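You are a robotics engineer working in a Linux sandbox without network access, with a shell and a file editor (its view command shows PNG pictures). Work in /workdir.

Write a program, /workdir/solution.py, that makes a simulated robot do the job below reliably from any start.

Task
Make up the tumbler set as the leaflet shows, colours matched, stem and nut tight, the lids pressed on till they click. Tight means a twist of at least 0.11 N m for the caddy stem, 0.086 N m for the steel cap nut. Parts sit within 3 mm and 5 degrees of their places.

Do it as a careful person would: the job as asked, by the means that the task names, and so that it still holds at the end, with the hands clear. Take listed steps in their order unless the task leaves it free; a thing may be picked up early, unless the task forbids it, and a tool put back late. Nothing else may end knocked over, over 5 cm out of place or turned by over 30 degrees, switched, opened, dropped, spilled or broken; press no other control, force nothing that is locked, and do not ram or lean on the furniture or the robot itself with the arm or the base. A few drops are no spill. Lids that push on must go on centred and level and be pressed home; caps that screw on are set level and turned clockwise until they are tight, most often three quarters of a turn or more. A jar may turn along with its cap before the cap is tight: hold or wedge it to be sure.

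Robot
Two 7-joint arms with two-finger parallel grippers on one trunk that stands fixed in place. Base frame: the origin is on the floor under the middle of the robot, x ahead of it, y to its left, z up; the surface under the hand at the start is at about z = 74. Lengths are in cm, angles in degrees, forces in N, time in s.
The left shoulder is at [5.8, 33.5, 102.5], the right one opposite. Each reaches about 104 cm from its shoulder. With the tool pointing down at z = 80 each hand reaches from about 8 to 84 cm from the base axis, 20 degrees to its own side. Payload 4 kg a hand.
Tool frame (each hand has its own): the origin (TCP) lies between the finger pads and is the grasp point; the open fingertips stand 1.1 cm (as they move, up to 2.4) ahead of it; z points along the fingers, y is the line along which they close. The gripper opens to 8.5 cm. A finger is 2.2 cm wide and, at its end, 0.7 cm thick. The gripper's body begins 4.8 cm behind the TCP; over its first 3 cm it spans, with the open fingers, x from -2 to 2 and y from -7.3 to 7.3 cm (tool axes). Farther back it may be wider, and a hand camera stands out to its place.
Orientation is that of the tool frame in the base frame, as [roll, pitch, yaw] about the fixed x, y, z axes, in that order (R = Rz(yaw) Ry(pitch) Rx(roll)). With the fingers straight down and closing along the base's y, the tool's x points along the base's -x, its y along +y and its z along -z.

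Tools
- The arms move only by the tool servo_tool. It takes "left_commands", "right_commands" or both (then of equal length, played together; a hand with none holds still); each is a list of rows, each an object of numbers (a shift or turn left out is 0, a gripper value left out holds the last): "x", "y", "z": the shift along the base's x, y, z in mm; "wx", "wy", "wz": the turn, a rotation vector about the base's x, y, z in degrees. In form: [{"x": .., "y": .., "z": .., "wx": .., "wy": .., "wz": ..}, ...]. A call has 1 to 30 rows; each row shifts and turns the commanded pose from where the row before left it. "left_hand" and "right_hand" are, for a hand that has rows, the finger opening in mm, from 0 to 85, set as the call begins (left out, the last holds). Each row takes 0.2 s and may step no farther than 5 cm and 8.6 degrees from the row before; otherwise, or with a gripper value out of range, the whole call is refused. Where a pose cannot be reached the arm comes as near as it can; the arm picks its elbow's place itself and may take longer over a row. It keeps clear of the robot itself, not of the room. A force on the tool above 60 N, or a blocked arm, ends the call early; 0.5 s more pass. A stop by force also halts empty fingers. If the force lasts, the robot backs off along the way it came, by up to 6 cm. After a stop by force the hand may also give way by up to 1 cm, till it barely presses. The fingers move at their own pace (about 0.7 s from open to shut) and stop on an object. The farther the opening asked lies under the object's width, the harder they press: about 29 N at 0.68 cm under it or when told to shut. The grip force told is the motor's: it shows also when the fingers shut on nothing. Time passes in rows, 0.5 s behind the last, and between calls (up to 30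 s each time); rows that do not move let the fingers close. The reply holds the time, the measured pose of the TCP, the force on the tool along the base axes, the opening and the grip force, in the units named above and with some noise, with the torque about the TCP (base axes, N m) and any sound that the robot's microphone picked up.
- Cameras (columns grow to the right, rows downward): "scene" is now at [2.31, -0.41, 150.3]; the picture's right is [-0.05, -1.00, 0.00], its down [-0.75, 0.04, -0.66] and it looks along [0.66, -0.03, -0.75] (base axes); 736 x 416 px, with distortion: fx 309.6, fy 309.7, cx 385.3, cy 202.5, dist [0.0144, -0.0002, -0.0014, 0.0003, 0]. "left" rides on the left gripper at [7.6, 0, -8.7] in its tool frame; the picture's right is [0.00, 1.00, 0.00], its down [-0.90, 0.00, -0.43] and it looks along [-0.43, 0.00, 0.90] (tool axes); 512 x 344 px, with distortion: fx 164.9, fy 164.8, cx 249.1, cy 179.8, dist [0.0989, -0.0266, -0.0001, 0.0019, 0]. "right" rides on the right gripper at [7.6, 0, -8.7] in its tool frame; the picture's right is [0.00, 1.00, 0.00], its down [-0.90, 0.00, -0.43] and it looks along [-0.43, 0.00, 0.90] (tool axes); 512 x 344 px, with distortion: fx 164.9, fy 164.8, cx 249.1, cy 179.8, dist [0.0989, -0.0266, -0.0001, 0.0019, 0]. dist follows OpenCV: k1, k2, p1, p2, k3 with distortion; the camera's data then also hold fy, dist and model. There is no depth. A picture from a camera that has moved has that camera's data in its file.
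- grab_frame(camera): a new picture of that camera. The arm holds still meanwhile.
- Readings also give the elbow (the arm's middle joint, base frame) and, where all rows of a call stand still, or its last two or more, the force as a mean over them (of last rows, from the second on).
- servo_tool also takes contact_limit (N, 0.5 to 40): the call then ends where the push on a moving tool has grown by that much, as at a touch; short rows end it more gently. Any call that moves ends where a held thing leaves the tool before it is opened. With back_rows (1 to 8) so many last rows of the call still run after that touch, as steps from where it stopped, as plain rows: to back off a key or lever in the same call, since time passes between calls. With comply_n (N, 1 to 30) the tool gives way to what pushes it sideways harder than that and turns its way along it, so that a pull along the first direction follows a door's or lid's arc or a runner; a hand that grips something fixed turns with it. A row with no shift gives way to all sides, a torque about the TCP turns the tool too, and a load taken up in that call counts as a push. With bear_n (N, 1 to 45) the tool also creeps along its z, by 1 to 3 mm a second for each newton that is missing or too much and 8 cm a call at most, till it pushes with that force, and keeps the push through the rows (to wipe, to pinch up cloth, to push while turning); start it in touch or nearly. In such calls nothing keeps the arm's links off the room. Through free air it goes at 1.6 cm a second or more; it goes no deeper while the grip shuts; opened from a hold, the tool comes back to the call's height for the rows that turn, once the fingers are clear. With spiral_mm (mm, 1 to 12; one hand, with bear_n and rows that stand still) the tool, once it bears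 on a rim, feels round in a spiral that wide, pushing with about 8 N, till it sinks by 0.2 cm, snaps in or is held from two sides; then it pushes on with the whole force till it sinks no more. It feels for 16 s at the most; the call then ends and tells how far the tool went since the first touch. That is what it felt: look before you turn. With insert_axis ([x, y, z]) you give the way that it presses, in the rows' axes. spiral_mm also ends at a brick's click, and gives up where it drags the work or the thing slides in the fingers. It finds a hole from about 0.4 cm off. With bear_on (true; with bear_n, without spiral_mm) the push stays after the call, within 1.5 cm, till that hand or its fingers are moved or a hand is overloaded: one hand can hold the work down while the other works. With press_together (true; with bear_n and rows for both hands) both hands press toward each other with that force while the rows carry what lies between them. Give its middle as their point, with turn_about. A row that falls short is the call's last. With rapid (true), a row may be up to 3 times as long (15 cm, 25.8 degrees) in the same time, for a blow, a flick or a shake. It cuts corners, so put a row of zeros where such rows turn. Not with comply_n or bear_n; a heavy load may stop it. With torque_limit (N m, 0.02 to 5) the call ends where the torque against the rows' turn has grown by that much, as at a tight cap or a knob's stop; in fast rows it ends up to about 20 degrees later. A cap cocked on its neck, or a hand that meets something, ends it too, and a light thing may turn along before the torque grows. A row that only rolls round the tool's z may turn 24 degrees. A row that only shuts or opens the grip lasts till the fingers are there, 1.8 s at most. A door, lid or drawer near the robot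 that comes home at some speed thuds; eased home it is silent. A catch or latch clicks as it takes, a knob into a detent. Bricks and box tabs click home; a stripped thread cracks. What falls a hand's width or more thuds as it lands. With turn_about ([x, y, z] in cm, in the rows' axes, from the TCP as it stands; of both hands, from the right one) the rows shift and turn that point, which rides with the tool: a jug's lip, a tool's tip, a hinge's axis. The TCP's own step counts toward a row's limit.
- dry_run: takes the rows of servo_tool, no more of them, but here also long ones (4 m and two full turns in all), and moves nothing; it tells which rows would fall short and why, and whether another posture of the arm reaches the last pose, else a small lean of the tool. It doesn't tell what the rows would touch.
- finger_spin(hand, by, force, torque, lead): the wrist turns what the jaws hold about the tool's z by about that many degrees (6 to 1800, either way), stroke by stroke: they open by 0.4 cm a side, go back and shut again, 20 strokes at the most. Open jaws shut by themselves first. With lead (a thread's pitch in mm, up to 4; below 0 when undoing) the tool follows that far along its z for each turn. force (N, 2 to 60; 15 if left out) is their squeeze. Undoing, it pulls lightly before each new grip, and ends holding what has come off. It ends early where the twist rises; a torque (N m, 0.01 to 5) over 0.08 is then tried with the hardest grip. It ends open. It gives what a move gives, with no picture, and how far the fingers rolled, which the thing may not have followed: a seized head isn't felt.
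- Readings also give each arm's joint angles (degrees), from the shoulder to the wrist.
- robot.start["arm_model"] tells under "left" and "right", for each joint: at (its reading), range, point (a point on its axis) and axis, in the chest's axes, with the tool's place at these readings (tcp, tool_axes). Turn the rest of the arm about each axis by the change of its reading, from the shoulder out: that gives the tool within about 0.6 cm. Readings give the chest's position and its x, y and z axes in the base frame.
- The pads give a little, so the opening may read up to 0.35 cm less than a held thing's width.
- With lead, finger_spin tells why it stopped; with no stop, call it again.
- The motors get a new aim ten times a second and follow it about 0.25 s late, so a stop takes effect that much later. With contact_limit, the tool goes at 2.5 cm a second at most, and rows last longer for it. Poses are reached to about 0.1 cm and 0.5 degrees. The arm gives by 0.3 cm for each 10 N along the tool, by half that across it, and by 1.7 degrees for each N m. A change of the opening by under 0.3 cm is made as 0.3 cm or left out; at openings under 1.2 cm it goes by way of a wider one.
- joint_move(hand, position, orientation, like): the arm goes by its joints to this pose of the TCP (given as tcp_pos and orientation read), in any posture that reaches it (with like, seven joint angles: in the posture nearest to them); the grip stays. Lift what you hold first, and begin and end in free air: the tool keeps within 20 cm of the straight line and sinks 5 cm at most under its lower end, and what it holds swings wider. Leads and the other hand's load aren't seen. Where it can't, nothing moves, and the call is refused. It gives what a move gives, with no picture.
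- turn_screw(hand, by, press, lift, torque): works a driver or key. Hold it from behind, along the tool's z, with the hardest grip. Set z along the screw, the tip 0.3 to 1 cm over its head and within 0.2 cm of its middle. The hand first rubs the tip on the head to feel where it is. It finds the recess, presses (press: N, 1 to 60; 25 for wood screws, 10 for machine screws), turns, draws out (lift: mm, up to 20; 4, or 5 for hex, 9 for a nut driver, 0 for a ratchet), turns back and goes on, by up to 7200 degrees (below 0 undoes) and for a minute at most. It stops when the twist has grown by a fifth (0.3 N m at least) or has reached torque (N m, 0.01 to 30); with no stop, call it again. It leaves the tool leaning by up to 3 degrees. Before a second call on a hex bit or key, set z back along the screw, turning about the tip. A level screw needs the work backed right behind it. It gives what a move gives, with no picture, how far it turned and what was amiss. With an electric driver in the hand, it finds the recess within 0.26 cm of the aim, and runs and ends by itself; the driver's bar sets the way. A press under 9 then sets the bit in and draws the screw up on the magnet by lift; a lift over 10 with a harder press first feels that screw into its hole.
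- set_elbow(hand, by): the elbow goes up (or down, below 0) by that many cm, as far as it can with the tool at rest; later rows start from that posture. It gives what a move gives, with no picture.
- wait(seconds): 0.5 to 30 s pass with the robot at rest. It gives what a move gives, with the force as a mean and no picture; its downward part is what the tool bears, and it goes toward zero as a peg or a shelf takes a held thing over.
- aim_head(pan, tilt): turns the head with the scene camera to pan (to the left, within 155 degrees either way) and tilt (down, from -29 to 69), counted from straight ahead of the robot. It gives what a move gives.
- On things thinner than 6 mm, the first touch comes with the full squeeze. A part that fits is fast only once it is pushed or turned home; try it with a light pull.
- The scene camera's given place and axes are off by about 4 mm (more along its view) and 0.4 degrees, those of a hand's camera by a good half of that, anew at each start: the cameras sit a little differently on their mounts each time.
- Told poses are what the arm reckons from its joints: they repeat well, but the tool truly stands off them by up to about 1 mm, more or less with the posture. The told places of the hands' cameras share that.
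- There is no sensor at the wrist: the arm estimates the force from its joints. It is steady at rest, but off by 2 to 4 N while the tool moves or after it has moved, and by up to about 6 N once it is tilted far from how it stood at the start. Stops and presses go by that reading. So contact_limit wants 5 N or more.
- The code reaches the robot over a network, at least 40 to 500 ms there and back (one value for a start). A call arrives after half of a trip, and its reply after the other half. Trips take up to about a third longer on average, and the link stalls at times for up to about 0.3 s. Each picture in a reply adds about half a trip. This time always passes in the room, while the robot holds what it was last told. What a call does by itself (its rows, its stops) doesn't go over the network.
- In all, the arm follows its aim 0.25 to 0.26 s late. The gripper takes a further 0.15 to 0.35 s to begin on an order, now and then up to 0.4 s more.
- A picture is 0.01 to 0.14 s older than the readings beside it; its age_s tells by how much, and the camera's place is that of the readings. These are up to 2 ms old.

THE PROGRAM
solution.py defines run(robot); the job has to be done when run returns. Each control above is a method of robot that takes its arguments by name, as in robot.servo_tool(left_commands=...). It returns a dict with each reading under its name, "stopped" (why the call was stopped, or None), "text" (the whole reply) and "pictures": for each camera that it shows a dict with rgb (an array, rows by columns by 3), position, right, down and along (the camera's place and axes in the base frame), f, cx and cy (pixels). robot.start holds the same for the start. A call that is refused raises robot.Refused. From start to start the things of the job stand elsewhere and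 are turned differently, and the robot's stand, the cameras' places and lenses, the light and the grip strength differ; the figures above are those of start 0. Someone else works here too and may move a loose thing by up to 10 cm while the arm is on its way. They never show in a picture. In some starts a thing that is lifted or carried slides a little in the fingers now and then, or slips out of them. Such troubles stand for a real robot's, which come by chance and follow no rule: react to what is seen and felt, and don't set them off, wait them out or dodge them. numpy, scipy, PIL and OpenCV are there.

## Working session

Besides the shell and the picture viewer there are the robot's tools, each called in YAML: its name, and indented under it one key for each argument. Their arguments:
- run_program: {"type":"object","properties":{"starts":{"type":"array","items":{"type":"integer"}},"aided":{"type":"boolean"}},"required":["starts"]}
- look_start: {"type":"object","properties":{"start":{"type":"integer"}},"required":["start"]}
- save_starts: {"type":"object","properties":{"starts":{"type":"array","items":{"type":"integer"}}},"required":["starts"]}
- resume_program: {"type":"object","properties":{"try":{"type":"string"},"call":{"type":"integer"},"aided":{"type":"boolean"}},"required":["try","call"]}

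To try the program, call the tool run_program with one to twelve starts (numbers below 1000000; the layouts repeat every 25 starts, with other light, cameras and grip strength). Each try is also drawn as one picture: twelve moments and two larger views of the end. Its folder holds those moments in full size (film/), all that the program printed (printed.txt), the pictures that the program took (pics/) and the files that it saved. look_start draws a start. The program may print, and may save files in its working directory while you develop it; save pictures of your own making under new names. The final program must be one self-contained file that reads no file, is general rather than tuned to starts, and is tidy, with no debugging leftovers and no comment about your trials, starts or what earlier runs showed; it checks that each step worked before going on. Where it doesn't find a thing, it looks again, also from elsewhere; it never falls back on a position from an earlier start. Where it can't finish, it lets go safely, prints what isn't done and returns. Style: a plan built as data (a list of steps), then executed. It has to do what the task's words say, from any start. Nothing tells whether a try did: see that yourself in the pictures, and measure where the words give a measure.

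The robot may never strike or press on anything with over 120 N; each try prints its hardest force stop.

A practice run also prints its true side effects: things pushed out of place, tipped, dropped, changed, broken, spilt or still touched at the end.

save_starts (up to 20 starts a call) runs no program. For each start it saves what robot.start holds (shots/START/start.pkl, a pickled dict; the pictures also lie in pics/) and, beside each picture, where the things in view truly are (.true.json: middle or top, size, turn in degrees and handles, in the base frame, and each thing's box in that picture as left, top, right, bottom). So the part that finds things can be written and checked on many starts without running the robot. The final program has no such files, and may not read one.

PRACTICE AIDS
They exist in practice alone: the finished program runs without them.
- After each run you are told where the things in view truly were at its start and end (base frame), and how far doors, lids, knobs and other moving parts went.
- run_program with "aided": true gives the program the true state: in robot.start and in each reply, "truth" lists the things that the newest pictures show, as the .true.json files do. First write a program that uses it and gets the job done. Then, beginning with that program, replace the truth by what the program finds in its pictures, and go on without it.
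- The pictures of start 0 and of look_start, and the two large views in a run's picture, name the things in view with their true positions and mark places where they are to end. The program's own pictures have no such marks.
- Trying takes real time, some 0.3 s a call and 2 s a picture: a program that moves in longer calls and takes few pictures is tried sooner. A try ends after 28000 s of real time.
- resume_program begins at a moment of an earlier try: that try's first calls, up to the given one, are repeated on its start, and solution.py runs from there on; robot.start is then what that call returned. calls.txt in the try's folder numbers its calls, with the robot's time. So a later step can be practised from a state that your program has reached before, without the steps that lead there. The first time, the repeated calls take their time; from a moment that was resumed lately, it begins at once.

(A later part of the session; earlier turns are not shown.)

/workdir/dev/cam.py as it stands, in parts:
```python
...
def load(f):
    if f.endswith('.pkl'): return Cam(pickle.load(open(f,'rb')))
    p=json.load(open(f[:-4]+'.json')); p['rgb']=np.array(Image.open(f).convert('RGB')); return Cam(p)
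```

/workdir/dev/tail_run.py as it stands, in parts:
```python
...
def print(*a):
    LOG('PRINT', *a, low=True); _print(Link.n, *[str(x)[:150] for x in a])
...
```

run_program:
  starts: [73,74,75,96,1025,1093,1096,1035,1038,1030,1080,1024]

```text
start 73: the program ran to its end; ended at 1796 s after 915 calls; force stops 0; side effects: none; picture: runs/063_start73/film.png
truly, at the start (base frame, cm): tumbler caddy middle [64.4, -1.7, 75.6], turned -102.0 degrees; teal silicone boot middle [53.7, 40.5, 75.9], turned 12.0 degrees; teal tumbler middle [68.4, 25.5, 79.3], turned -90.0 degrees; steel straw middle [73.4, -17.3, 81.7], turned -87.0 degrees; orange silicone boot middle [59.0, 32.0, 75.9], turned -158.0 degrees; orange tumbler middle [76.1, 25.5, 79.3], turned -90.0 degrees; steel straw middle [73.7, -22.5, 81.7], turned -87.0 degrees; green silicone boot middle [60.9, 22.5, 75.9], turned -90.0 degrees; green tumbler middle [67.4, 38.4, 79.3], turned -97.0 degrees; steel straw middle [74.0, -27.7, 81.7], turned -87.0 degrees; purple silicone boot middle [53.4, 22.5, 75.9], turned -90.0 degrees; purple tumbler middle [73.9, 40.3, 79.3], turned -7.0 degrees; steel straw middle [74.3, -32.9, 81.7], turned -87.0 degrees; round caddy grip middle [67.6, -25.3, 75.5], turned 13.0 degrees; teal tumbler lid middle [66.9, -38.7, 75.4], turned -5.0 degrees; orange tumbler lid middle [67.1, -16.8, 75.4], turned -103.0 degrees
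truly, at the end (base frame, cm): tumbler caddy middle [57.9, -1.6, 75.6], turned -104.0 degrees; teal silicone boot middle [54.8, 3.8, 76.5], turned -27.0 degrees; teal tumbler middle [54.7, 3.8, 80.3], turned -120.0 degrees; steel straw middle [63.2, 1.6, 83.2], turned -23.0 degrees; orange silicone boot middle [52.6, -4.8, 76.5], turned -176.0 degrees; orange tumbler middle [52.6, -4.8, 80.3], turned -110.0 degrees; steel straw middle [61.3, -7.0, 83.2], turned -64.0 degrees; green silicone boot middle [61.3, -6.9, 76.5], turned -90.0 degrees; green tumbler middle [61.3, -6.9, 80.3], turned -144.0 degrees; steel straw middle [52.5, -4.8, 83.2], turned -40.0 degrees; purple silicone boot middle [63.2, 1.7, 76.5], turned -17.0 degrees; purple tumbler middle [63.2, 1.6, 80.3], turned -161.0 degrees; steel straw middle [54.7, 3.9, 83.2], turned -34.0 degrees; round caddy grip middle [57.9, -1.7, 92.0], turned -9.0 degrees; teal tumbler lid middle [54.7, 3.8, 85.3], turned -5.0 degrees; orange tumbler lid middle [52.6, -4.8, 85.3], turned -79.0 degrees
The tumbler set is made up.

start 74: the program ran to its end; ended at 2080 s after 975 calls; force stops 0; side effects: none; picture: runs/063_start74/film.png
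truly, at the start (base frame, cm): tumbler caddy middle [66.4, -1.3, 75.6], turned -85.0 degrees; teal silicone boot middle [60.1, 31.0, 75.9], turned 160.0 degrees; teal tumbler middle [68.4, 25.5, 79.3], turned -90.0 degrees; steel straw middle [76.0, -16.6, 81.7], turned -90.0 degrees; orange silicone boot middle [52.5, 37.1, 75.9], turned 101.0 degrees; orange tumbler middle [82.5, 25.6, 78.7], turned 33.0 degrees; steel straw middle [76.0, -21.8, 81.7], turned -90.0 degrees; green silicone boot middle [60.9, 22.5, 75.9], turned -90.0 degrees; green tumbler middle [68.4, 36.5, 79.3], turned -90.0 degrees; steel straw middle [76.0, -27.0, 81.7], turned -90.0 degrees; purple silicone boot middle [53.4, 22.5, 75.9], turned -90.0 degrees; purple tumbler middle [74.8, 33.0, 79.3], turned -179.0 degrees; steel straw middle [75.9, -32.2, 81.7], turned -90.0 degrees; round caddy grip middle [70.1, -30.1, 75.5], turned 116.0 degrees; teal tumbler lid middle [60.9, -35.7, 75.4], turned 53.0 degrees; orange tumbler lid middle [70.3, -16.3, 75.4], turned -6.0 degrees
truly, at the end (base frame, cm): tumbler caddy middle [58.6, -1.0, 75.6], turned -91.0 degrees; teal silicone boot middle [54.3, 3.5, 76.5], turned 127.0 degrees; teal tumbler middle [54.3, 3.6, 80.3], turned -119.0 degrees; steel straw middle [63.2, 3.3, 83.2], turned -179.0 degrees; orange silicone boot middle [54.1, -5.3, 76.5], turned 140.0 degrees; orange tumbler middle [54.1, -5.3, 80.3], turned 53.0 degrees; steel straw middle [62.9, -5.4, 83.2], turned -53.0 degrees; green silicone boot middle [62.9, -5.4, 76.5], turned -70.0 degrees; green tumbler middle [63.0, -5.4, 80.3], turned -116.0 degrees; steel straw middle [54.0, -5.3, 83.2], turned -46.0 degrees; purple silicone boot middle [63.2, 3.3, 76.5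], turned -69.0 degrees; purple tumbler middle [63.2, 3.3, 80.3], turned 125.0 degrees; steel straw middle [54.3, 3.6, 83.2], turned -46.0 degrees; round caddy grip middle [58.6, -1.0, 92.0], turned -174.0 degrees; teal tumbler lid middle [54.3, 3.6, 85.3], turned 74.0 degrees; orange tumbler lid middle [54.1, -5.3, 85.3], turned 21.0 degrees
set the stem on its stud: the right hand does not get to its place
set the stem on its stud: the stem does not go in
The tumbler set is made up.

start 75: the program ran to its end; ended at 1620 s after 937 calls; force stops 0; side effects: none; picture: runs/063_start75/film.png
truly, at the start (base frame, cm): tumbler caddy middle [67.6, 5.0, 75.6], turned -90.0 degrees; teal silicone boot middle [63.1, 39.1, 75.9], turned -176.0 degrees; teal tumbler middle [68.4, 30.5, 79.3], turned -90.0 degrees; steel straw middle [75.7, -10.1, 81.7], turned -91.0 degrees; orange silicone boot middle [54.1, 40.9, 75.9], turned -92.0 degrees; orange tumbler middle [83.3, 30.9, 78.7], turned 76.0 degrees; steel straw middle [75.5, -15.3, 81.7], turned -91.0 degrees; green silicone boot middle [60.9, 27.5, 75.9], turned -90.0 degrees; green tumbler middle [69.7, 41.8, 79.3], turned 96.0 degrees; steel straw middle [75.4, -20.5, 81.7], turned -91.0 degrees; purple silicone boot middle [53.4, 27.5, 75.9], turned -90.0 degrees; purple tumbler middle [75.7, 34.3, 79.3], turned 117.0 degrees; steel straw middle [75.3, -25.7, 81.7], turned -91.0 degrees; round caddy grip middle [60.5, -21.1, 75.5], turned 66.0 degrees; teal tumbler lid middle [54.0, -30.5, 75.4], turned 95.0 degrees; orange tumbler lid middle [66.1, -10.3, 75.4], turned 28.0 degrees
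truly, at the end (base frame, cm): tumbler caddy middle [58.1, 4.9, 75.6], turned -90.0 degrees; teal silicone boot middle [53.7, 9.4, 76.5], turned 141.0 degrees; teal tumbler middle [53.7, 9.5, 80.3], turned -124.0 degrees; steel straw middle [62.5, 9.2, 83.2], turned 179.0 degrees; orange silicone boot middle [53.7, 0.6, 76.5], turned -123.0 degrees; orange tumbler middle [53.7, 0.6, 80.3], turned 99.0 degrees; steel straw middle [62.6, 0.5, 83.2], turned -58.0 degrees; green silicone boot middle [62.5, 0.6, 76.5], turned -75.0 degrees; green tumbler middle [62.5, 0.6, 80.3], turned 67.0 degrees; steel straw middle [53.6, 0.6, 83.2], turned -40.0 degrees; purple silicone boot middle [62.5, 9.2, 76.5], turned -84.0 degrees; purple tumbler middle [62.5, 9.2, 80.3], turned 78.0 degrees; steel straw middle [53.6, 9.5, 83.2], turned -44.0 degrees; round caddy grip middle [58.1, 4.9, 92.0], turned 87.0 degrees; teal tumbler lid middle [53.7, 9.5, 85.3], turned 176.0 degrees; orange tumbler lid middle [53.7, 0.6, 85.3], turned 142.0 degrees
put the far right lid in: the green lid slipped out of the fingers
The tumbler set is made up.

start 96: the program ran to its end; ended at 1453 s after 881 calls; force stops 0; side effects: none; picture: runs/063_start96/film.png
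truly, at the start (base frame, cm): tumbler caddy middle [67.6, 5.0, 75.6], turned -90.0 degrees; teal silicone boot middle [61.7, 40.7, 75.9], turned -162.0 degrees; teal tumbler middle [68.4, 30.5, 79.3], turned -90.0 degrees; steel straw middle [76.0, -11.9, 81.7], turned -95.0 degrees; orange silicone boot middle [52.1, 34.4, 75.9], turned 92.0 degrees; orange tumbler middle [76.1, 30.5, 79.3], turned -90.0 degrees; steel straw middle [75.5, -17.1, 81.7], turned -95.0 degrees; green silicone boot middle [60.9, 27.5, 75.9], turned -90.0 degrees; green tumbler middle [53.4, 45.1, 79.3], turned -24.0 degrees; steel straw middle [75.1, -22.3, 81.7], turned -95.0 degrees; purple silicone boot middle [53.3, 25.9, 75.9], turned 133.0 degrees; purple tumbler middle [74.9, 42.7, 79.3], turned -31.0 degrees; steel straw middle [74.6, -27.5, 81.7], turned -95.0 degrees; round caddy grip middle [64.5, -41.1, 74.9], turned -41.0 degrees; teal tumbler lid middle [65.0, -31.8, 75.4], turned 104.0 degrees; orange tumbler lid middle [62.9, -12.3, 75.4], turned -95.0 degrees
truly, at the end (base frame, cm): tumbler caddy middle [58.0, 5.1, 75.6], turned -92.0 degrees; teal silicone boot middle [53.8, 9.6, 76.5], turned 114.0 degrees; teal tumbler middle [53.9, 9.7, 80.3], turned -129.0 degrees; steel straw middle [62.7, 9.4, 83.2], turned -140.0 degrees; orange silicone boot middle [53.3, 0.8, 76.5], turned 120.0 degrees; orange tumbler middle [53.3, 0.8, 80.3], turned -120.0 degrees; steel straw middle [62.2, 0.5, 83.2], turned -61.0 degrees; green silicone boot middle [62.2, 0.5, 76.5], turned -64.0 degrees; green tumbler middle [62.2, 0.5, 80.3], turned -33.0 degrees; steel straw middle [53.2, 0.8, 83.2], turned -47.0 degrees; purple silicone boot middle [62.6, 9.3, 76.5], turned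 134.0 degrees; purple tumbler middle [62.7, 9.3, 80.3], turned -76.0 degrees; steel straw middle [53.9, 9.7, 83.2], turned -45.0 degrees; round caddy grip middle [57.9, 5.1, 92.0], turned -12.0 degrees; teal tumbler lid middle [53.9, 9.7, 85.3], turned 136.0 degrees; orange tumbler lid middle [53.3, 0.8, 85.3], turned 36.0 degrees
The tumbler set is made up.

start 1025: the program ran to its end; ended at 1597 s after 905 calls; force stops 0; side effects: none; picture: runs/063_start1025/film.png
truly, at the start (base frame, cm): tumbler caddy middle [67.6, 5.0, 75.6], turned -90.0 degrees; teal silicone boot middle [63.1, 39.1, 75.9], turned -176.0 degrees; teal tumbler middle [68.4, 30.5, 79.3], turned -90.0 degrees; steel straw middle [75.7, -10.0, 81.7], turned -91.0 degrees; orange silicone boot middle [54.1, 40.9, 75.9], turned -91.0 degrees; orange tumbler middle [83.3, 30.9, 78.7], turned 76.0 degrees; steel straw middle [75.6, -15.2, 81.7], turned -91.0 degrees; green silicone boot middle [60.9, 27.5, 75.9], turned -90.0 degrees; green tumbler middle [69.7, 41.8, 79.3], turned 96.0 degrees; steel straw middle [75.4, -20.4, 81.7], turned -91.0 degrees; purple silicone boot middle [53.4, 27.5, 75.9], turned -90.0 degrees; purple tumbler middle [75.7, 34.3, 79.3], turned 117.0 degrees; steel straw middle [75.3, -25.6, 81.7], turned -91.0 degrees; round caddy grip middle [60.5, -21.1, 75.5], turned 66.0 degrees; teal tumbler lid middle [54.0, -30.4, 75.4], turned 95.0 degrees; orange tumbler lid middle [66.1, -10.3, 75.4], turned 28.0 degrees
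truly, at the end (base frame, cm): tumbler caddy middle [57.9, 5.2, 75.6], turned -90.0 degrees; teal silicone boot middle [53.5, 9.6, 76.5], turned 140.0 degrees; teal tumbler middle [53.5, 9.6, 80.3], turned -129.0 degrees; steel straw middle [62.4, 9.4, 83.2], turned -143.0 degrees; orange silicone boot middle [53.5, 0.7, 76.5], turned -124.0 degrees; orange tumbler middle [53.5, 0.8, 80.3], turned 43.0 degrees; steel straw middle [62.4, 0.9, 83.2], turned -55.0 degrees; green silicone boot middle [62.4, 0.8, 76.5], turned -77.0 degrees; green tumbler middle [62.4, 0.8, 80.3], turned 66.0 degrees; steel straw middle [53.4, 0.8, 83.2], turned -42.0 degrees; purple silicone boot middle [62.4, 9.5, 76.5], turned -102.0 degrees; purple tumbler middle [62.4, 9.4, 80.3], turned -83.0 degrees; steel straw middle [53.5, 9.6, 83.2], turned -51.0 degrees; round caddy grip middle [57.9, 5.2, 92.0], turned 74.0 degrees; teal tumbler lid middle [53.5, 9.6, 85.3], turned 119.0 degrees; orange tumbler lid middle [53.5, 0.8, 85.3], turned -55.0 degrees
The tumbler set is made up.

start 1093: the program ran to its end; ended at 1570 s after 888 calls; force stops 0; side effects: none; picture: runs/063_start1093/film.png
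truly, at the start (base frame, cm): tumbler caddy middle [66.6, -1.7, 75.6], turned -96.0 degrees; teal silicone boot middle [76.3, 36.3, 75.9], turned 120.0 degrees; teal tumbler middle [68.4, 25.5, 79.3], turned -90.0 degrees; steel straw middle [75.1, -18.0, 81.7], turned -90.0 degrees; orange silicone boot middle [53.4, 33.5, 75.9], turned -90.0 degrees; orange tumbler middle [76.1, 25.5, 79.3], turned -90.0 degrees; steel straw middle [75.1, -23.2, 81.7], turned -90.0 degrees; green silicone boot middle [60.9, 22.5, 75.9], turned -90.0 degrees; green tumbler middle [67.9, 38.9, 79.3], turned -177.0 degrees; steel straw middle [75.1, -28.4, 81.7], turned -90.0 degrees; purple silicone boot middle [62.0, 29.4, 75.9], turned 10.0 degrees; purple tumbler middle [54.3, 40.8, 79.3], turned -109.0 degrees; steel straw middle [75.1, -33.6, 81.7], turned -90.0 degrees; round caddy grip middle [69.9, -40.5, 75.5], turned 169.0 degrees; teal tumbler lid middle [68.5, -30.4, 75.4], turned -112.0 degrees; orange tumbler lid middle [60.2, -19.2, 75.4], turned 134.0 degrees
truly, at the end (base frame, cm): tumbler caddy middle [58.0, -1.9, 75.6], turned -97.0 degrees; teal silicone boot middle [54.2, 3.0, 76.5], turned 67.0 degrees; teal tumbler middle [54.2, 3.1, 80.3], turned -126.0 degrees; steel straw middle [63.0, 1.9, 83.2], turned -25.0 degrees; orange silicone boot middle [53.1, -5.7, 76.5], turned -147.0 degrees; orange tumbler middle [53.1, -5.6, 80.3], turned -114.0 degrees; steel straw middle [61.9, -6.7, 83.2], turned -56.0 degrees; green silicone boot middle [61.9, -6.7, 76.5], turned -78.0 degrees; green tumbler middle [61.9, -6.7, 80.3], turned 68.0 degrees; steel straw middle [53.1, -5.6, 83.2], turned -38.0 degrees; purple silicone boot middle [63.0, 2.0, 76.5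], turned -8.0 degrees; purple tumbler middle [63.0, 1.9, 80.3], turned -139.0 degrees; steel straw middle [54.2, 3.1, 83.2], turned -53.0 degrees; round caddy grip middle [58.0, -2.0, 92.0], turned -158.0 degrees; teal tumbler lid middle [54.3, 3.1, 85.3], turned -89.0 degrees; orange tumbler lid middle [53.1, -5.6, 85.3], turned -156.0 degrees
The tumbler set is made up.

start 1096: the program ran to its end; ended at 1630 s after 915 calls; force stops 0; side effects: none; picture: runs/063_start1096/film.png
truly, at the start (base frame, cm): tumbler caddy middle [67.6, 5.0, 75.6], turned -90.0 degrees; teal silicone boot middle [61.7, 40.7, 75.9], turned -162.0 degrees; teal tumbler middle [68.4, 30.5, 79.3], turned -90.0 degrees; steel straw middle [76.0, -11.9, 81.7], turned -95.0 degrees; orange silicone boot middle [52.1, 34.4, 75.9], turned 92.0 degrees; orange tumbler middle [76.1, 30.5, 79.3], turned -90.0 degrees; steel straw middle [75.5, -17.1, 81.7], turned -95.0 degrees; green silicone boot middle [60.9, 27.5, 75.9], turned -90.0 degrees; green tumbler middle [53.4, 45.1, 79.3], turned -24.0 degrees; steel straw middle [75.1, -22.3, 81.7], turned -95.0 degrees; purple silicone boot middle [53.3, 25.9, 75.9], turned 133.0 degrees; purple tumbler middle [74.9, 42.7, 79.3], turned -31.0 degrees; steel straw middle [74.6, -27.5, 81.7], turned -95.0 degrees; round caddy grip middle [64.5, -41.1, 74.9], turned -41.0 degrees; teal tumbler lid middle [65.0, -31.8, 75.4], turned 104.0 degrees; orange tumbler lid middle [62.9, -12.3, 75.4], turned -95.0 degrees
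truly, at the end (base frame, cm): tumbler caddy middle [58.0, 4.9, 75.6], turned -90.0 degrees; teal silicone boot middle [53.7, 9.4, 76.5], turned 72.0 degrees; teal tumbler middle [53.7, 9.5, 80.3], turned -130.0 degrees; steel straw middle [62.5, 9.3, 83.2], turned -174.0 degrees; orange silicone boot middle [53.6, 0.6, 76.5], turned 125.0 degrees; orange tumbler middle [53.6, 0.7, 80.3], turned -123.0 degrees; steel straw middle [62.5, 0.5, 83.2], turned -59.0 degrees; green silicone boot middle [62.4, 0.5, 76.5], turned -78.0 degrees; green tumbler middle [62.5, 0.5, 80.3], turned -33.0 degrees; steel straw middle [53.5, 0.7, 83.2], turned -51.0 degrees; purple silicone boot middle [62.5, 9.2, 76.5], turned 144.0 degrees; purple tumbler middle [62.5, 9.3, 80.3], turned -77.0 degrees; steel straw middle [53.7, 9.5, 83.2], turned -55.0 degrees; round caddy grip middle [58.0, 4.9, 92.0], turned -28.0 degrees; teal tumbler lid middle [53.7, 9.5, 85.3], turned 136.0 degrees; orange tumbler lid middle [53.6, 0.7, 85.3], turned 31.0 degrees
put the far left boot in: the purple boot is not in its seat
The tumbler set is made up.

start 1035: the program ran to its end; ended at 1847 s after 999 calls; force stops 0; side effects: none; picture: runs/063_start1035/film.png
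truly, at the start (base frame, cm): tumbler caddy middle [66.1, -1.2, 75.6], turned -93.0 degrees; teal silicone boot middle [61.3, 40.4, 75.9], turned -36.0 degrees; teal tumbler middle [68.4, 25.5, 79.3], turned -90.0 degrees; steel straw middle [75.1, -18.0, 81.7], turned -90.0 degrees; orange silicone boot middle [52.1, 33.6, 75.9], turned -19.0 degrees; orange tumbler middle [83.5, 25.7, 78.7], turned -106.0 degrees; steel straw middle [75.1, -23.2, 81.7], turned -90.0 degrees; green silicone boot middle [60.9, 22.5, 75.9], turned -90.0 degrees; green tumbler middle [59.7, 31.9, 79.3], turned -167.0 degrees; steel straw middle [75.1, -28.4, 81.7], turned -90.0 degrees; purple silicone boot middle [53.4, 22.5, 75.9], turned -90.0 degrees; purple tumbler middle [69.5, 40.0, 79.3], turned -56.0 degrees; steel straw middle [75.1, -33.6, 81.7], turned -90.0 degrees; round caddy grip middle [58.3, -26.2, 75.5], turned -177.0 degrees; teal tumbler lid middle [68.8, -19.9, 75.4], turned -34.0 degrees; orange tumbler lid middle [61.2, -19.5, 75.4], turned 114.0 degrees
truly, at the end (base frame, cm): tumbler caddy middle [58.0, -1.3, 75.6], turned -92.0 degrees; teal silicone boot middle [53.7, 3.4, 76.5], turned -55.0 degrees; teal tumbler middle [53.7, 3.4, 80.3], turned -130.0 degrees; steel straw middle [62.6, 3.1, 83.2], turned -17.0 degrees; orange silicone boot middle [53.4, -5.5, 76.5], turned 14.0 degrees; orange tumbler middle [53.5, -5.4, 80.3], turned -90.0 degrees; steel straw middle [62.3, -5.8, 83.2], turned -53.0 degrees; green silicone boot middle [62.3, -5.9, 76.5], turned -81.0 degrees; green tumbler middle [62.3, -5.8, 80.3], turned -179.0 degrees; steel straw middle [53.5, -5.5, 83.2], turned -40.0 degrees; purple silicone boot middle [62.6, 3.0, 76.5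], turned -9.0 degrees; purple tumbler middle [62.7, 3.1, 80.3], turned -92.0 degrees; steel straw middle [53.7, 3.4, 83.2], turned -44.0 degrees; round caddy grip middle [57.9, -1.3, 92.0], turned 131.0 degrees; teal tumbler lid middle [53.7, 3.4, 85.3], turned -3.0 degrees; orange tumbler lid middle [53.5, -5.4, 85.3], turned 177.0 degrees
put the near left boot in: the teal boot slipped out of the fingers
put the far left lid in: the purple lid slipped out of the fingers
put the far left straw in: the straw is not in its seat
The tumbler set is made up.

start 1038: the program ran to its end; ended at 2898 s after 1386 calls; force stops 0; side effects: tb straw3 is still touched; picture: runs/063_start1038/film.png
truly, at the start (base frame, cm): tumbler caddy middle [67.6, 0.0, 75.6], turned -90.0 degrees; teal silicone boot middle [60.9, 33.5, 75.9], turned -90.0 degrees; teal tumbler middle [68.4, 25.5, 79.3], turned -90.0 degrees; steel straw middle [76.2, -16.8, 81.7], turned -96.0 degrees; orange silicone boot middle [52.4, 32.2, 75.9], turned -85.0 degrees; orange tumbler middle [76.1, 25.5, 79.3], turned -90.0 degrees; steel straw middle [75.7, -22.0, 81.7], turned -96.0 degrees; green silicone boot middle [60.9, 22.5, 75.9], turned -90.0 degrees; green tumbler middle [68.4, 36.5, 79.3], turned -90.0 degrees; steel straw middle [75.2, -27.2, 81.7], turned -96.0 degrees; purple silicone boot middle [53.4, 22.5, 75.9], turned -90.0 degrees; purple tumbler middle [74.9, 38.2, 79.3], turned -52.0 degrees; steel straw middle [74.7, -32.3, 81.7], turned -96.0 degrees; round caddy grip middle [60.6, -30.8, 75.5], turned -43.0 degrees; teal tumbler lid middle [69.3, -23.7, 75.4], turned 143.0 degrees; orange tumbler lid middle [68.8, -15.2, 75.4], turned 135.0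 degrees
truly, at the end (base frame, cm): tumbler caddy middle [57.9, -0.1, 75.6], turned -90.0 degrees; teal silicone boot middle [53.5, 4.3, 76.5], turned -120.0 degrees; teal tumbler middle [53.5, 4.4, 80.3], turned -120.0 degrees; steel straw middle [62.5, 4.2, 83.2], turned 174.0 degrees; orange silicone boot middle [53.5, -4.5, 76.5], turned -59.0 degrees; orange tumbler middle [53.6, -4.4, 80.3], turned -126.0 degrees; steel straw middle [62.4, -4.5, 83.2], turned -60.0 degrees; green silicone boot middle [62.4, -4.5, 76.5], turned -70.0 degrees; green tumbler middle [62.4, -4.5, 80.3], turned -130.0 degrees; purple silicone boot middle [62.4, 4.3, 76.5], turned -65.0 degrees; purple tumbler middle [62.5, 4.3, 80.3], turned 129.0 degrees; steel straw middle [74.7, -32.3, 81.7], turned -96.0 degrees; round caddy grip middle [57.9, -0.1, 92.0], turned -31.0 degrees; teal tumbler lid middle [53.5, 4.4, 85.3], turned 178.0 degrees; orange tumbler lid middle [53.6, -4.4, 85.3], turned 160.0 degrees; green tumbler lid middle [62.4, -4.5, 85.3], turned -103.0 degrees
put the far left boot in: the purple boot is not in its seat
put the near right straw in: the straw slipped out of the fingers
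put the near right straw in: the straw is not to be found
put the near right straw in: the straw is not to be found
put the near right straw in: the straw is not to be found
put the near right straw in: the straw is not to be found
put the near right straw in: the straw is not to be found
Not done: put the near right straw in; put the near left straw in; take the hands away

start 1030: the program ran to its end; ended at 1670 s after 893 calls; force stops 0; side effects: none; picture: runs/063_start1030/film.png
truly, at the start (base frame, cm): tumbler caddy middle [66.3, -1.7, 75.6], turned -95.0 degrees; teal silicone boot middle [60.9, 33.5, 75.9], turned -90.0 degrees; teal tumbler middle [68.4, 25.5, 79.3], turned -90.0 degrees; steel straw middle [75.1, -18.0, 81.7], turned -90.0 degrees; orange silicone boot middle [54.9, 40.3, 75.9], turned -77.0 degrees; orange tumbler middle [76.1, 25.5, 79.3], turned -90.0 degrees; steel straw middle [75.1, -23.2, 81.7], turned -90.0 degrees; green silicone boot middle [60.9, 22.5, 75.9], turned -90.0 degrees; green tumbler middle [69.0, 38.5, 79.3], turned -167.0 degrees; steel straw middle [75.1, -28.4, 81.7], turned -90.0 degrees; purple silicone boot middle [52.7, 17.8, 75.9], turned 105.0 degrees; purple tumbler middle [76.1, 36.5, 79.3], turned -90.0 degrees; steel straw middle [75.1, -33.6, 81.7], turned -90.0 degrees; round caddy grip middle [66.1, -46.2, 74.9], turned 120.0 degrees; teal tumbler lid middle [69.1, -20.8, 75.4], turned -58.0 degrees; orange tumbler lid middle [62.1, -19.5, 75.4], turned -90.0 degrees
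truly, at the end (base frame, cm): tumbler caddy middle [58.0, -1.7, 75.6], turned -95.0 degrees; teal silicone boot middle [54.0, 3.1, 76.5], turned -125.0 degrees; teal tumbler middle [54.0, 3.1, 80.3], turned -122.0 degrees; steel straw middle [62.8, 2.3, 83.2], turned -24.0 degrees; orange silicone boot middle [53.3, -5.7, 76.5], turned -100.0 degrees; orange tumbler middle [53.3, -5.6, 80.3], turned -102.0 degrees; steel straw middle [62.1, -6.6, 83.2], turned -68.0 degrees; green silicone boot middle [62.1, -6.5, 76.5], turned -92.0 degrees; green tumbler middle [62.1, -6.5, 80.3], turned 142.0 degrees; steel straw middle [53.2, -5.6, 83.2], turned -37.0 degrees; purple silicone boot middle [62.8, 2.3, 76.5], turned 120.0 degrees; purple tumbler middle [62.8, 2.4, 80.3], turned -166.0 degrees; steel straw middle [54.0, 3.2, 83.2], turned -47.0 degrees; round caddy grip middle [58.0, -1.7, 92.0], turned 164.0 degrees; teal tumbler lid middle [54.0, 3.1, 85.3], turned -35.0 degrees; orange tumbler lid middle [53.3, -5.6, 85.3], turned -18.0 degrees
The tumbler set is made up.

start 1080: the program ran to its end; ended at 1459 s after 869 calls; force stops 0; side effects: none; picture: runs/063_start1080/film.png
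truly, at the start (base frame, cm): tumbler caddy middle [66.3, -1.7, 75.6], turned -95.0 degrees; teal silicone boot middle [60.9, 33.5, 75.9], turned -90.0 degrees; teal tumbler middle [68.4, 25.5, 79.3], turned -90.0 degrees; steel straw middle [75.1, -18.0, 81.7], turned -90.0 degrees; orange silicone boot middle [54.9, 40.3, 75.9], turned -77.0 degrees; orange tumbler middle [76.1, 25.5, 79.3], turned -90.0 degrees; steel straw middle [75.1, -23.2, 81.7], turned -90.0 degrees; green silicone boot middle [60.9, 22.5, 75.9], turned -90.0 degrees; green tumbler middle [69.0, 38.5, 79.3], turned -167.0 degrees; steel straw middle [75.1, -28.4, 81.7], turned -90.0 degrees; purple silicone boot middle [52.7, 17.8, 75.9], turned 105.0 degrees; purple tumbler middle [76.1, 36.5, 79.3], turned -90.0 degrees; steel straw middle [75.1, -33.6, 81.7], turned -90.0 degrees; round caddy grip middle [66.1, -46.2, 74.9], turned 120.0 degrees; teal tumbler lid middle [69.1, -20.8, 75.4], turned -58.0 degrees; orange tumbler lid middle [62.1, -19.5, 75.4], turned -90.0 degrees
truly, at the end (base frame, cm): tumbler caddy middle [58.1, -1.6, 75.6], turned -95.0 degrees; teal silicone boot middle [54.1, 3.2, 76.5], turned -127.0 degrees; teal tumbler middle [54.1, 3.3, 80.3], turned -126.0 degrees; steel straw middle [63.0, 2.4, 83.2], turned -23.0 degrees; orange silicone boot middle [53.3, -5.6, 76.5], turned -98.0 degrees; orange tumbler middle [53.4, -5.6, 80.3], turned -103.0 degrees; steel straw middle [62.3, -6.3, 83.2], turned -56.0 degrees; green silicone boot middle [62.1, -6.3, 76.5], turned -79.0 degrees; green tumbler middle [62.2, -6.3, 80.3], turned 146.0 degrees; steel straw middle [53.3, -5.5, 83.2], turned -41.0 degrees; purple silicone boot middle [62.9, 2.4, 76.5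], turned 117.0 degrees; purple tumbler middle [62.9, 2.4, 80.3], turned -160.0 degrees; steel straw middle [54.1, 3.3, 83.2], turned -48.0 degrees; round caddy grip middle [58.1, -1.6, 92.0], turned 158.0 degrees; teal tumbler lid middle [54.1, 3.3, 85.3], turned -28.0 degrees; orange tumbler lid middle [53.3, -5.6, 85.3], turned -21.0 degrees
The tumbler set is made up.

start 1024: the program ran to its end; ended at 1753 s after 945 calls; force stops 0; side effects: none; picture: runs/063_start1024/film.png
truly, at the start (base frame, cm): tumbler caddy middle [66.4, -1.3, 75.6], turned -85.0 degrees; teal silicone boot middle [60.1, 31.0, 75.9], turned 160.0 degrees; teal tumbler middle [68.4, 25.5, 79.3], turned -90.0 degrees; steel straw middle [76.0, -16.6, 81.7], turned -90.0 degrees; orange silicone boot middle [52.5, 37.1, 75.9], turned 101.0 degrees; orange tumbler middle [82.5, 25.6, 78.7], turned 33.0 degrees; steel straw middle [76.0, -21.8, 81.7], turned -90.0 degrees; green silicone boot middle [60.9, 22.5, 75.9], turned -90.0 degrees; green tumbler middle [68.4, 36.5, 79.3], turned -90.0 degrees; steel straw middle [76.0, -27.0, 81.7], turned -90.0 degrees; purple silicone boot middle [53.4, 22.5, 75.9], turned -90.0 degrees; purple tumbler middle [74.8, 33.0, 79.3], turned -179.0 degrees; steel straw middle [75.9, -32.2, 81.7], turned -90.0 degrees; round caddy grip middle [70.1, -30.1, 75.5], turned 116.0 degrees; teal tumbler lid middle [60.9, -35.7, 75.4], turned 53.0 degrees; orange tumbler lid middle [70.3, -16.3, 75.4], turned -6.0 degrees
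truly, at the end (base frame, cm): tumbler caddy middle [57.9, -1.3, 75.6], turned -85.0 degrees; teal silicone boot middle [53.0, 2.7, 76.5], turned 130.0 degrees; teal tumbler middle [53.0, 2.7, 80.3], turned -123.0 degrees; steel straw middle [61.9, 3.6, 83.2], turned -141.0 degrees; orange silicone boot middle [53.9, -6.0, 76.5], turned 144.0 degrees; orange tumbler middle [53.9, -6.0, 80.3], turned 50.0 degrees; steel straw middle [62.7, -5.4, 83.2], turned -60.0 degrees; green silicone boot middle [62.7, -5.3, 76.5], turned -68.0 degrees; green tumbler middle [62.7, -5.3, 80.3], turned 52.0 degrees; steel straw middle [53.9, -6.0, 83.2], turned -39.0 degrees; purple silicone boot middle [61.9, 3.5, 76.5], turned -80.0 degrees; purple tumbler middle [61.9, 3.5, 80.3], turned 129.0 degrees; steel straw middle [53.0, 2.7, 83.2], turned -40.0 degrees; round caddy grip middle [57.8, -1.4, 92.0], turned 148.0 degrees; teal tumbler lid middle [53.0, 2.7, 85.3], turned 74.0 degrees; orange tumbler lid middle [53.9, -6.0, 85.3], turned 23.0 degrees
slide the grip on: the grip slipped out of the fingers
The tumbler set is made up.
```

```bash
cd /workdir
ls runs/063_start1038/pics/*.png | wc -l; ls runs/063_start1038/pics/*.png | sed 's/.*\///; s/.png//' | sort -n | tail -175 | tr '\n' ' '; ls runs/063_start1038/film; cat dev/pm.py
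```

```text
298
623_left 627_left 634_left 639_left 645_left 650_left 658_left 662_left 669_left 674_left 686_right 693_right 698_right 706_right 714_left 721_left 726_left 733_left 737_left 743_left 747_left 753_left 760_left 765_left 769_left 774_left 780_left 786_left 790_left 806_right 811_right 815_right 822_right 826_right 838_right 844_right 848_right 855_right 859_right 869_right 875_right 880_right 886_right 890_right 900_left 905_left 910_left 917_left 922_left 929_left 939_right 945_right 949_right 957_right 962_right 969_right 975_right 979_right 982_right 986_right 991_right 995_right 999_right 1003_right 1006_right 1009_right 1014_left 1018_right 1022_right 1026_right 1029_right 1033_right 1036_right 1039_right 1042_scene 1046_right 1049_right 1053_right 1062_left 1065_left 1069_left 1076_right 1079_right 1082_right 1086_right 1092_right 1095_right 1099_right 1104_right 1107_right 1111_right 1117_left 1121_right 1125_right 1129_right 1132_right 1136_right 1139_right 1142_right 1145_scene 1149_right 1152_right 1156_right 1164_left 1167_left 1171_left 1178_right 1181_right 1184_right 1188_right 1194_right 1197_right 1201_right 1205_right 1208_right 1211_right 1216_left 1220_right 1224_right 1228_right 1231_right 1234_scene 1238_right 1241_right 1245_right 1253_left 1256_left 1260_left 1267_right 1270_right 1273_right 1277_right 1282_right 1285_right 1290_right 1295_right 1298_right 1302_right 1308_left 1312_right 1316_right 1320_right 1323_right 1326_right 1329_right 1333_right 1337_scene 1341_right 1344_right 1348_right 1356_left 1359_left 1363_left 1370_right 1373_right 1376_right 1380_right 1385_right 1388_right 1392_right 1397_right 1400_right 1403_right 1408_left 1412_right 1415_right 1418_right 1422_right 1427_scene 1431_right 1434_right 1438_right 1447_left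 1450_left 1454_left 00_0s.png
01_71s.png
02_160s.png
03_260s.png
04_509s.png
05_789s.png
06_1080s.png
07_1496s.png
08_1987s.png
09_2242s.png
10_2604s.png
11_2898s.png
import sys, cv2, numpy as np, glob
run=sys.argv[1]; t=[]
for n in sys.argv[2:]:
    f=glob.glob(f'/workdir/runs/{run}/pics/{int(n):03d}_*.png')[0]
    im=cv2.resize(cv2.imread(f),(512,344)); cv2.putText(im,f.split('/')[-1][:-4],(5,18),0,0.6,(0,255,255),2); t.append(im)
while len(t)%3: t.append(0*t[0])
cv2.imwrite('/tmp/m.png',np.vstack([np.hstack(t[i:i+3]) for i in range(0,len(t),3)]))
```

View /workdir/runs/063_start1038/film.png

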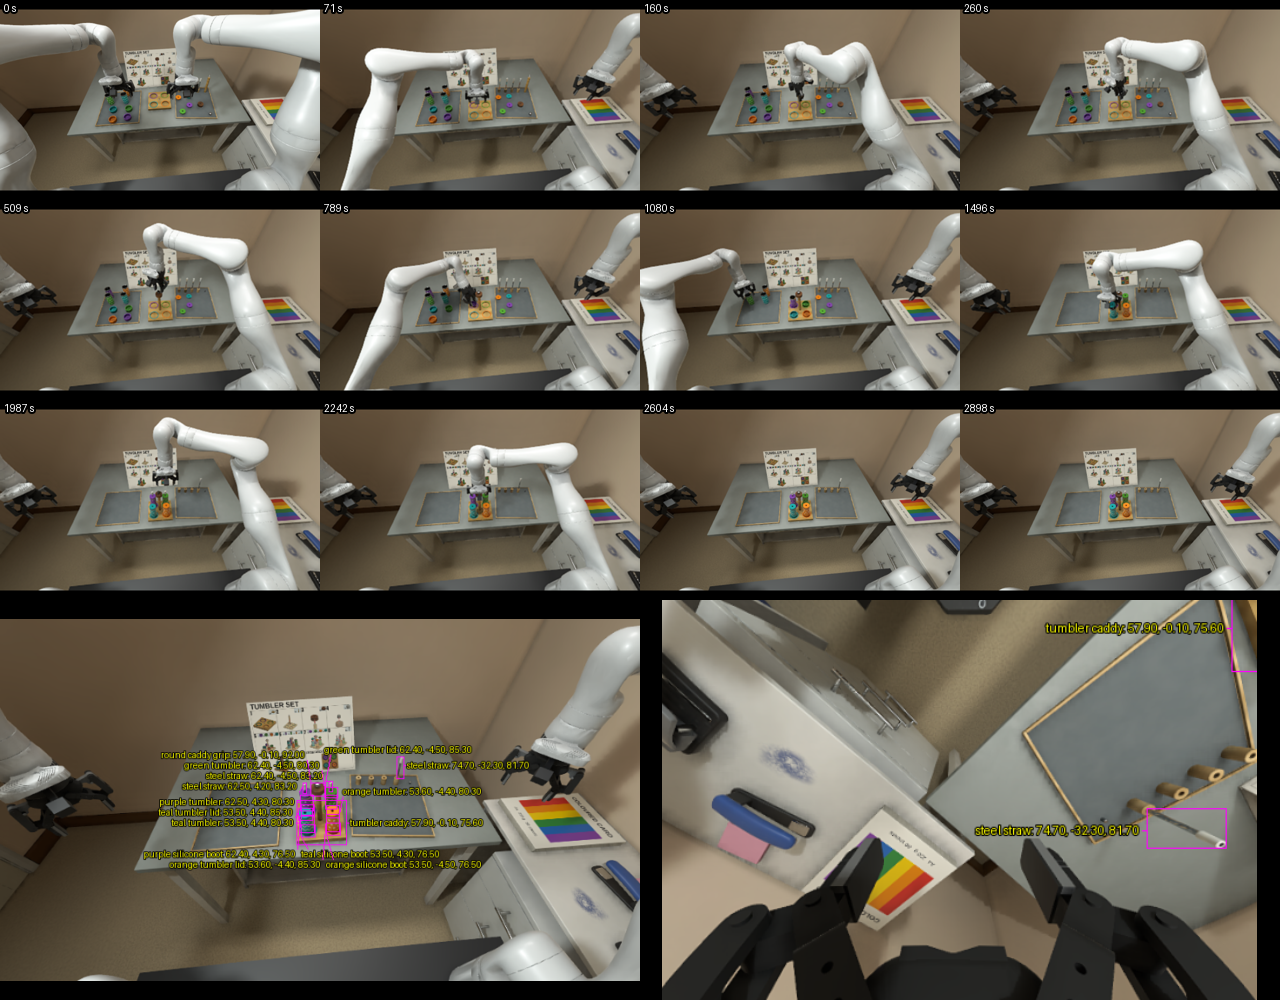

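```bash
cd /workdir && python dev/pm.py 063_start1038 995 999 1003 1006 1009 1014 1018 1022 1026 && python - <<'EOF'
import json,glob,numpy as np
for n in (939,945,949,957,962,969,975,979,982,986,991,995,999,1003,1006,1009):
    f=glob.glob(f'/workdir/runs/063_start1038/pics/{n:03d}_*.json')[0]
    d=json.load(open(f)); print(n,np.round(d['position'],1),np.round(d['along'],2))
EOF
```

```text
939 [ 71.3 -31.5  97.8] [ 0.3   0.65 -0.7 ]
945 [ 71.2 -31.4  93.8] [ 0.31  0.65 -0.69]
949 [ 64.1 -14.8 106.9] [-0.12  0.7  -0.7 ]
957 [ 64.2 -14.8  97.9] [-0.12  0.71 -0.69]
962 [ 67.1 -20.7  97.9] [ 0.55 -0.45 -0.7 ]
969 [ 67.2 -20.7  93.9] [ 0.55 -0.45 -0.7 ]
975 [ 54.1  -5.7 106.9] [ 0.59 -0.15 -0.79]
979 [ 45.2 -11.8  98.8] [ 0.63  0.17 -0.76]
982 [ 58.8  -7.6 102.8] [ 0.   -0.18 -0.98]
986 [ 68.9 -18.1  98.9] [-0.46  0.46 -0.76]
991 [48.3 -0.4 98.8] [ 0.65 -0.   -0.76]
995 [ 62.4  -8.2 103.7] [ 0.    0.08 -1.  ]
999 [ 66.1 -14.1  98.9] [-0.17  0.63 -0.76]
1003 [65.6 -8.1 99. ] [ 0.56 -0.33 -0.76]
1006 [ 78.2 -14.8 102.8] [-0.13 -0.13 -0.98]
1009 [ 78.3 -15.3 102.8] [-0.16  0.09 -0.98]
```

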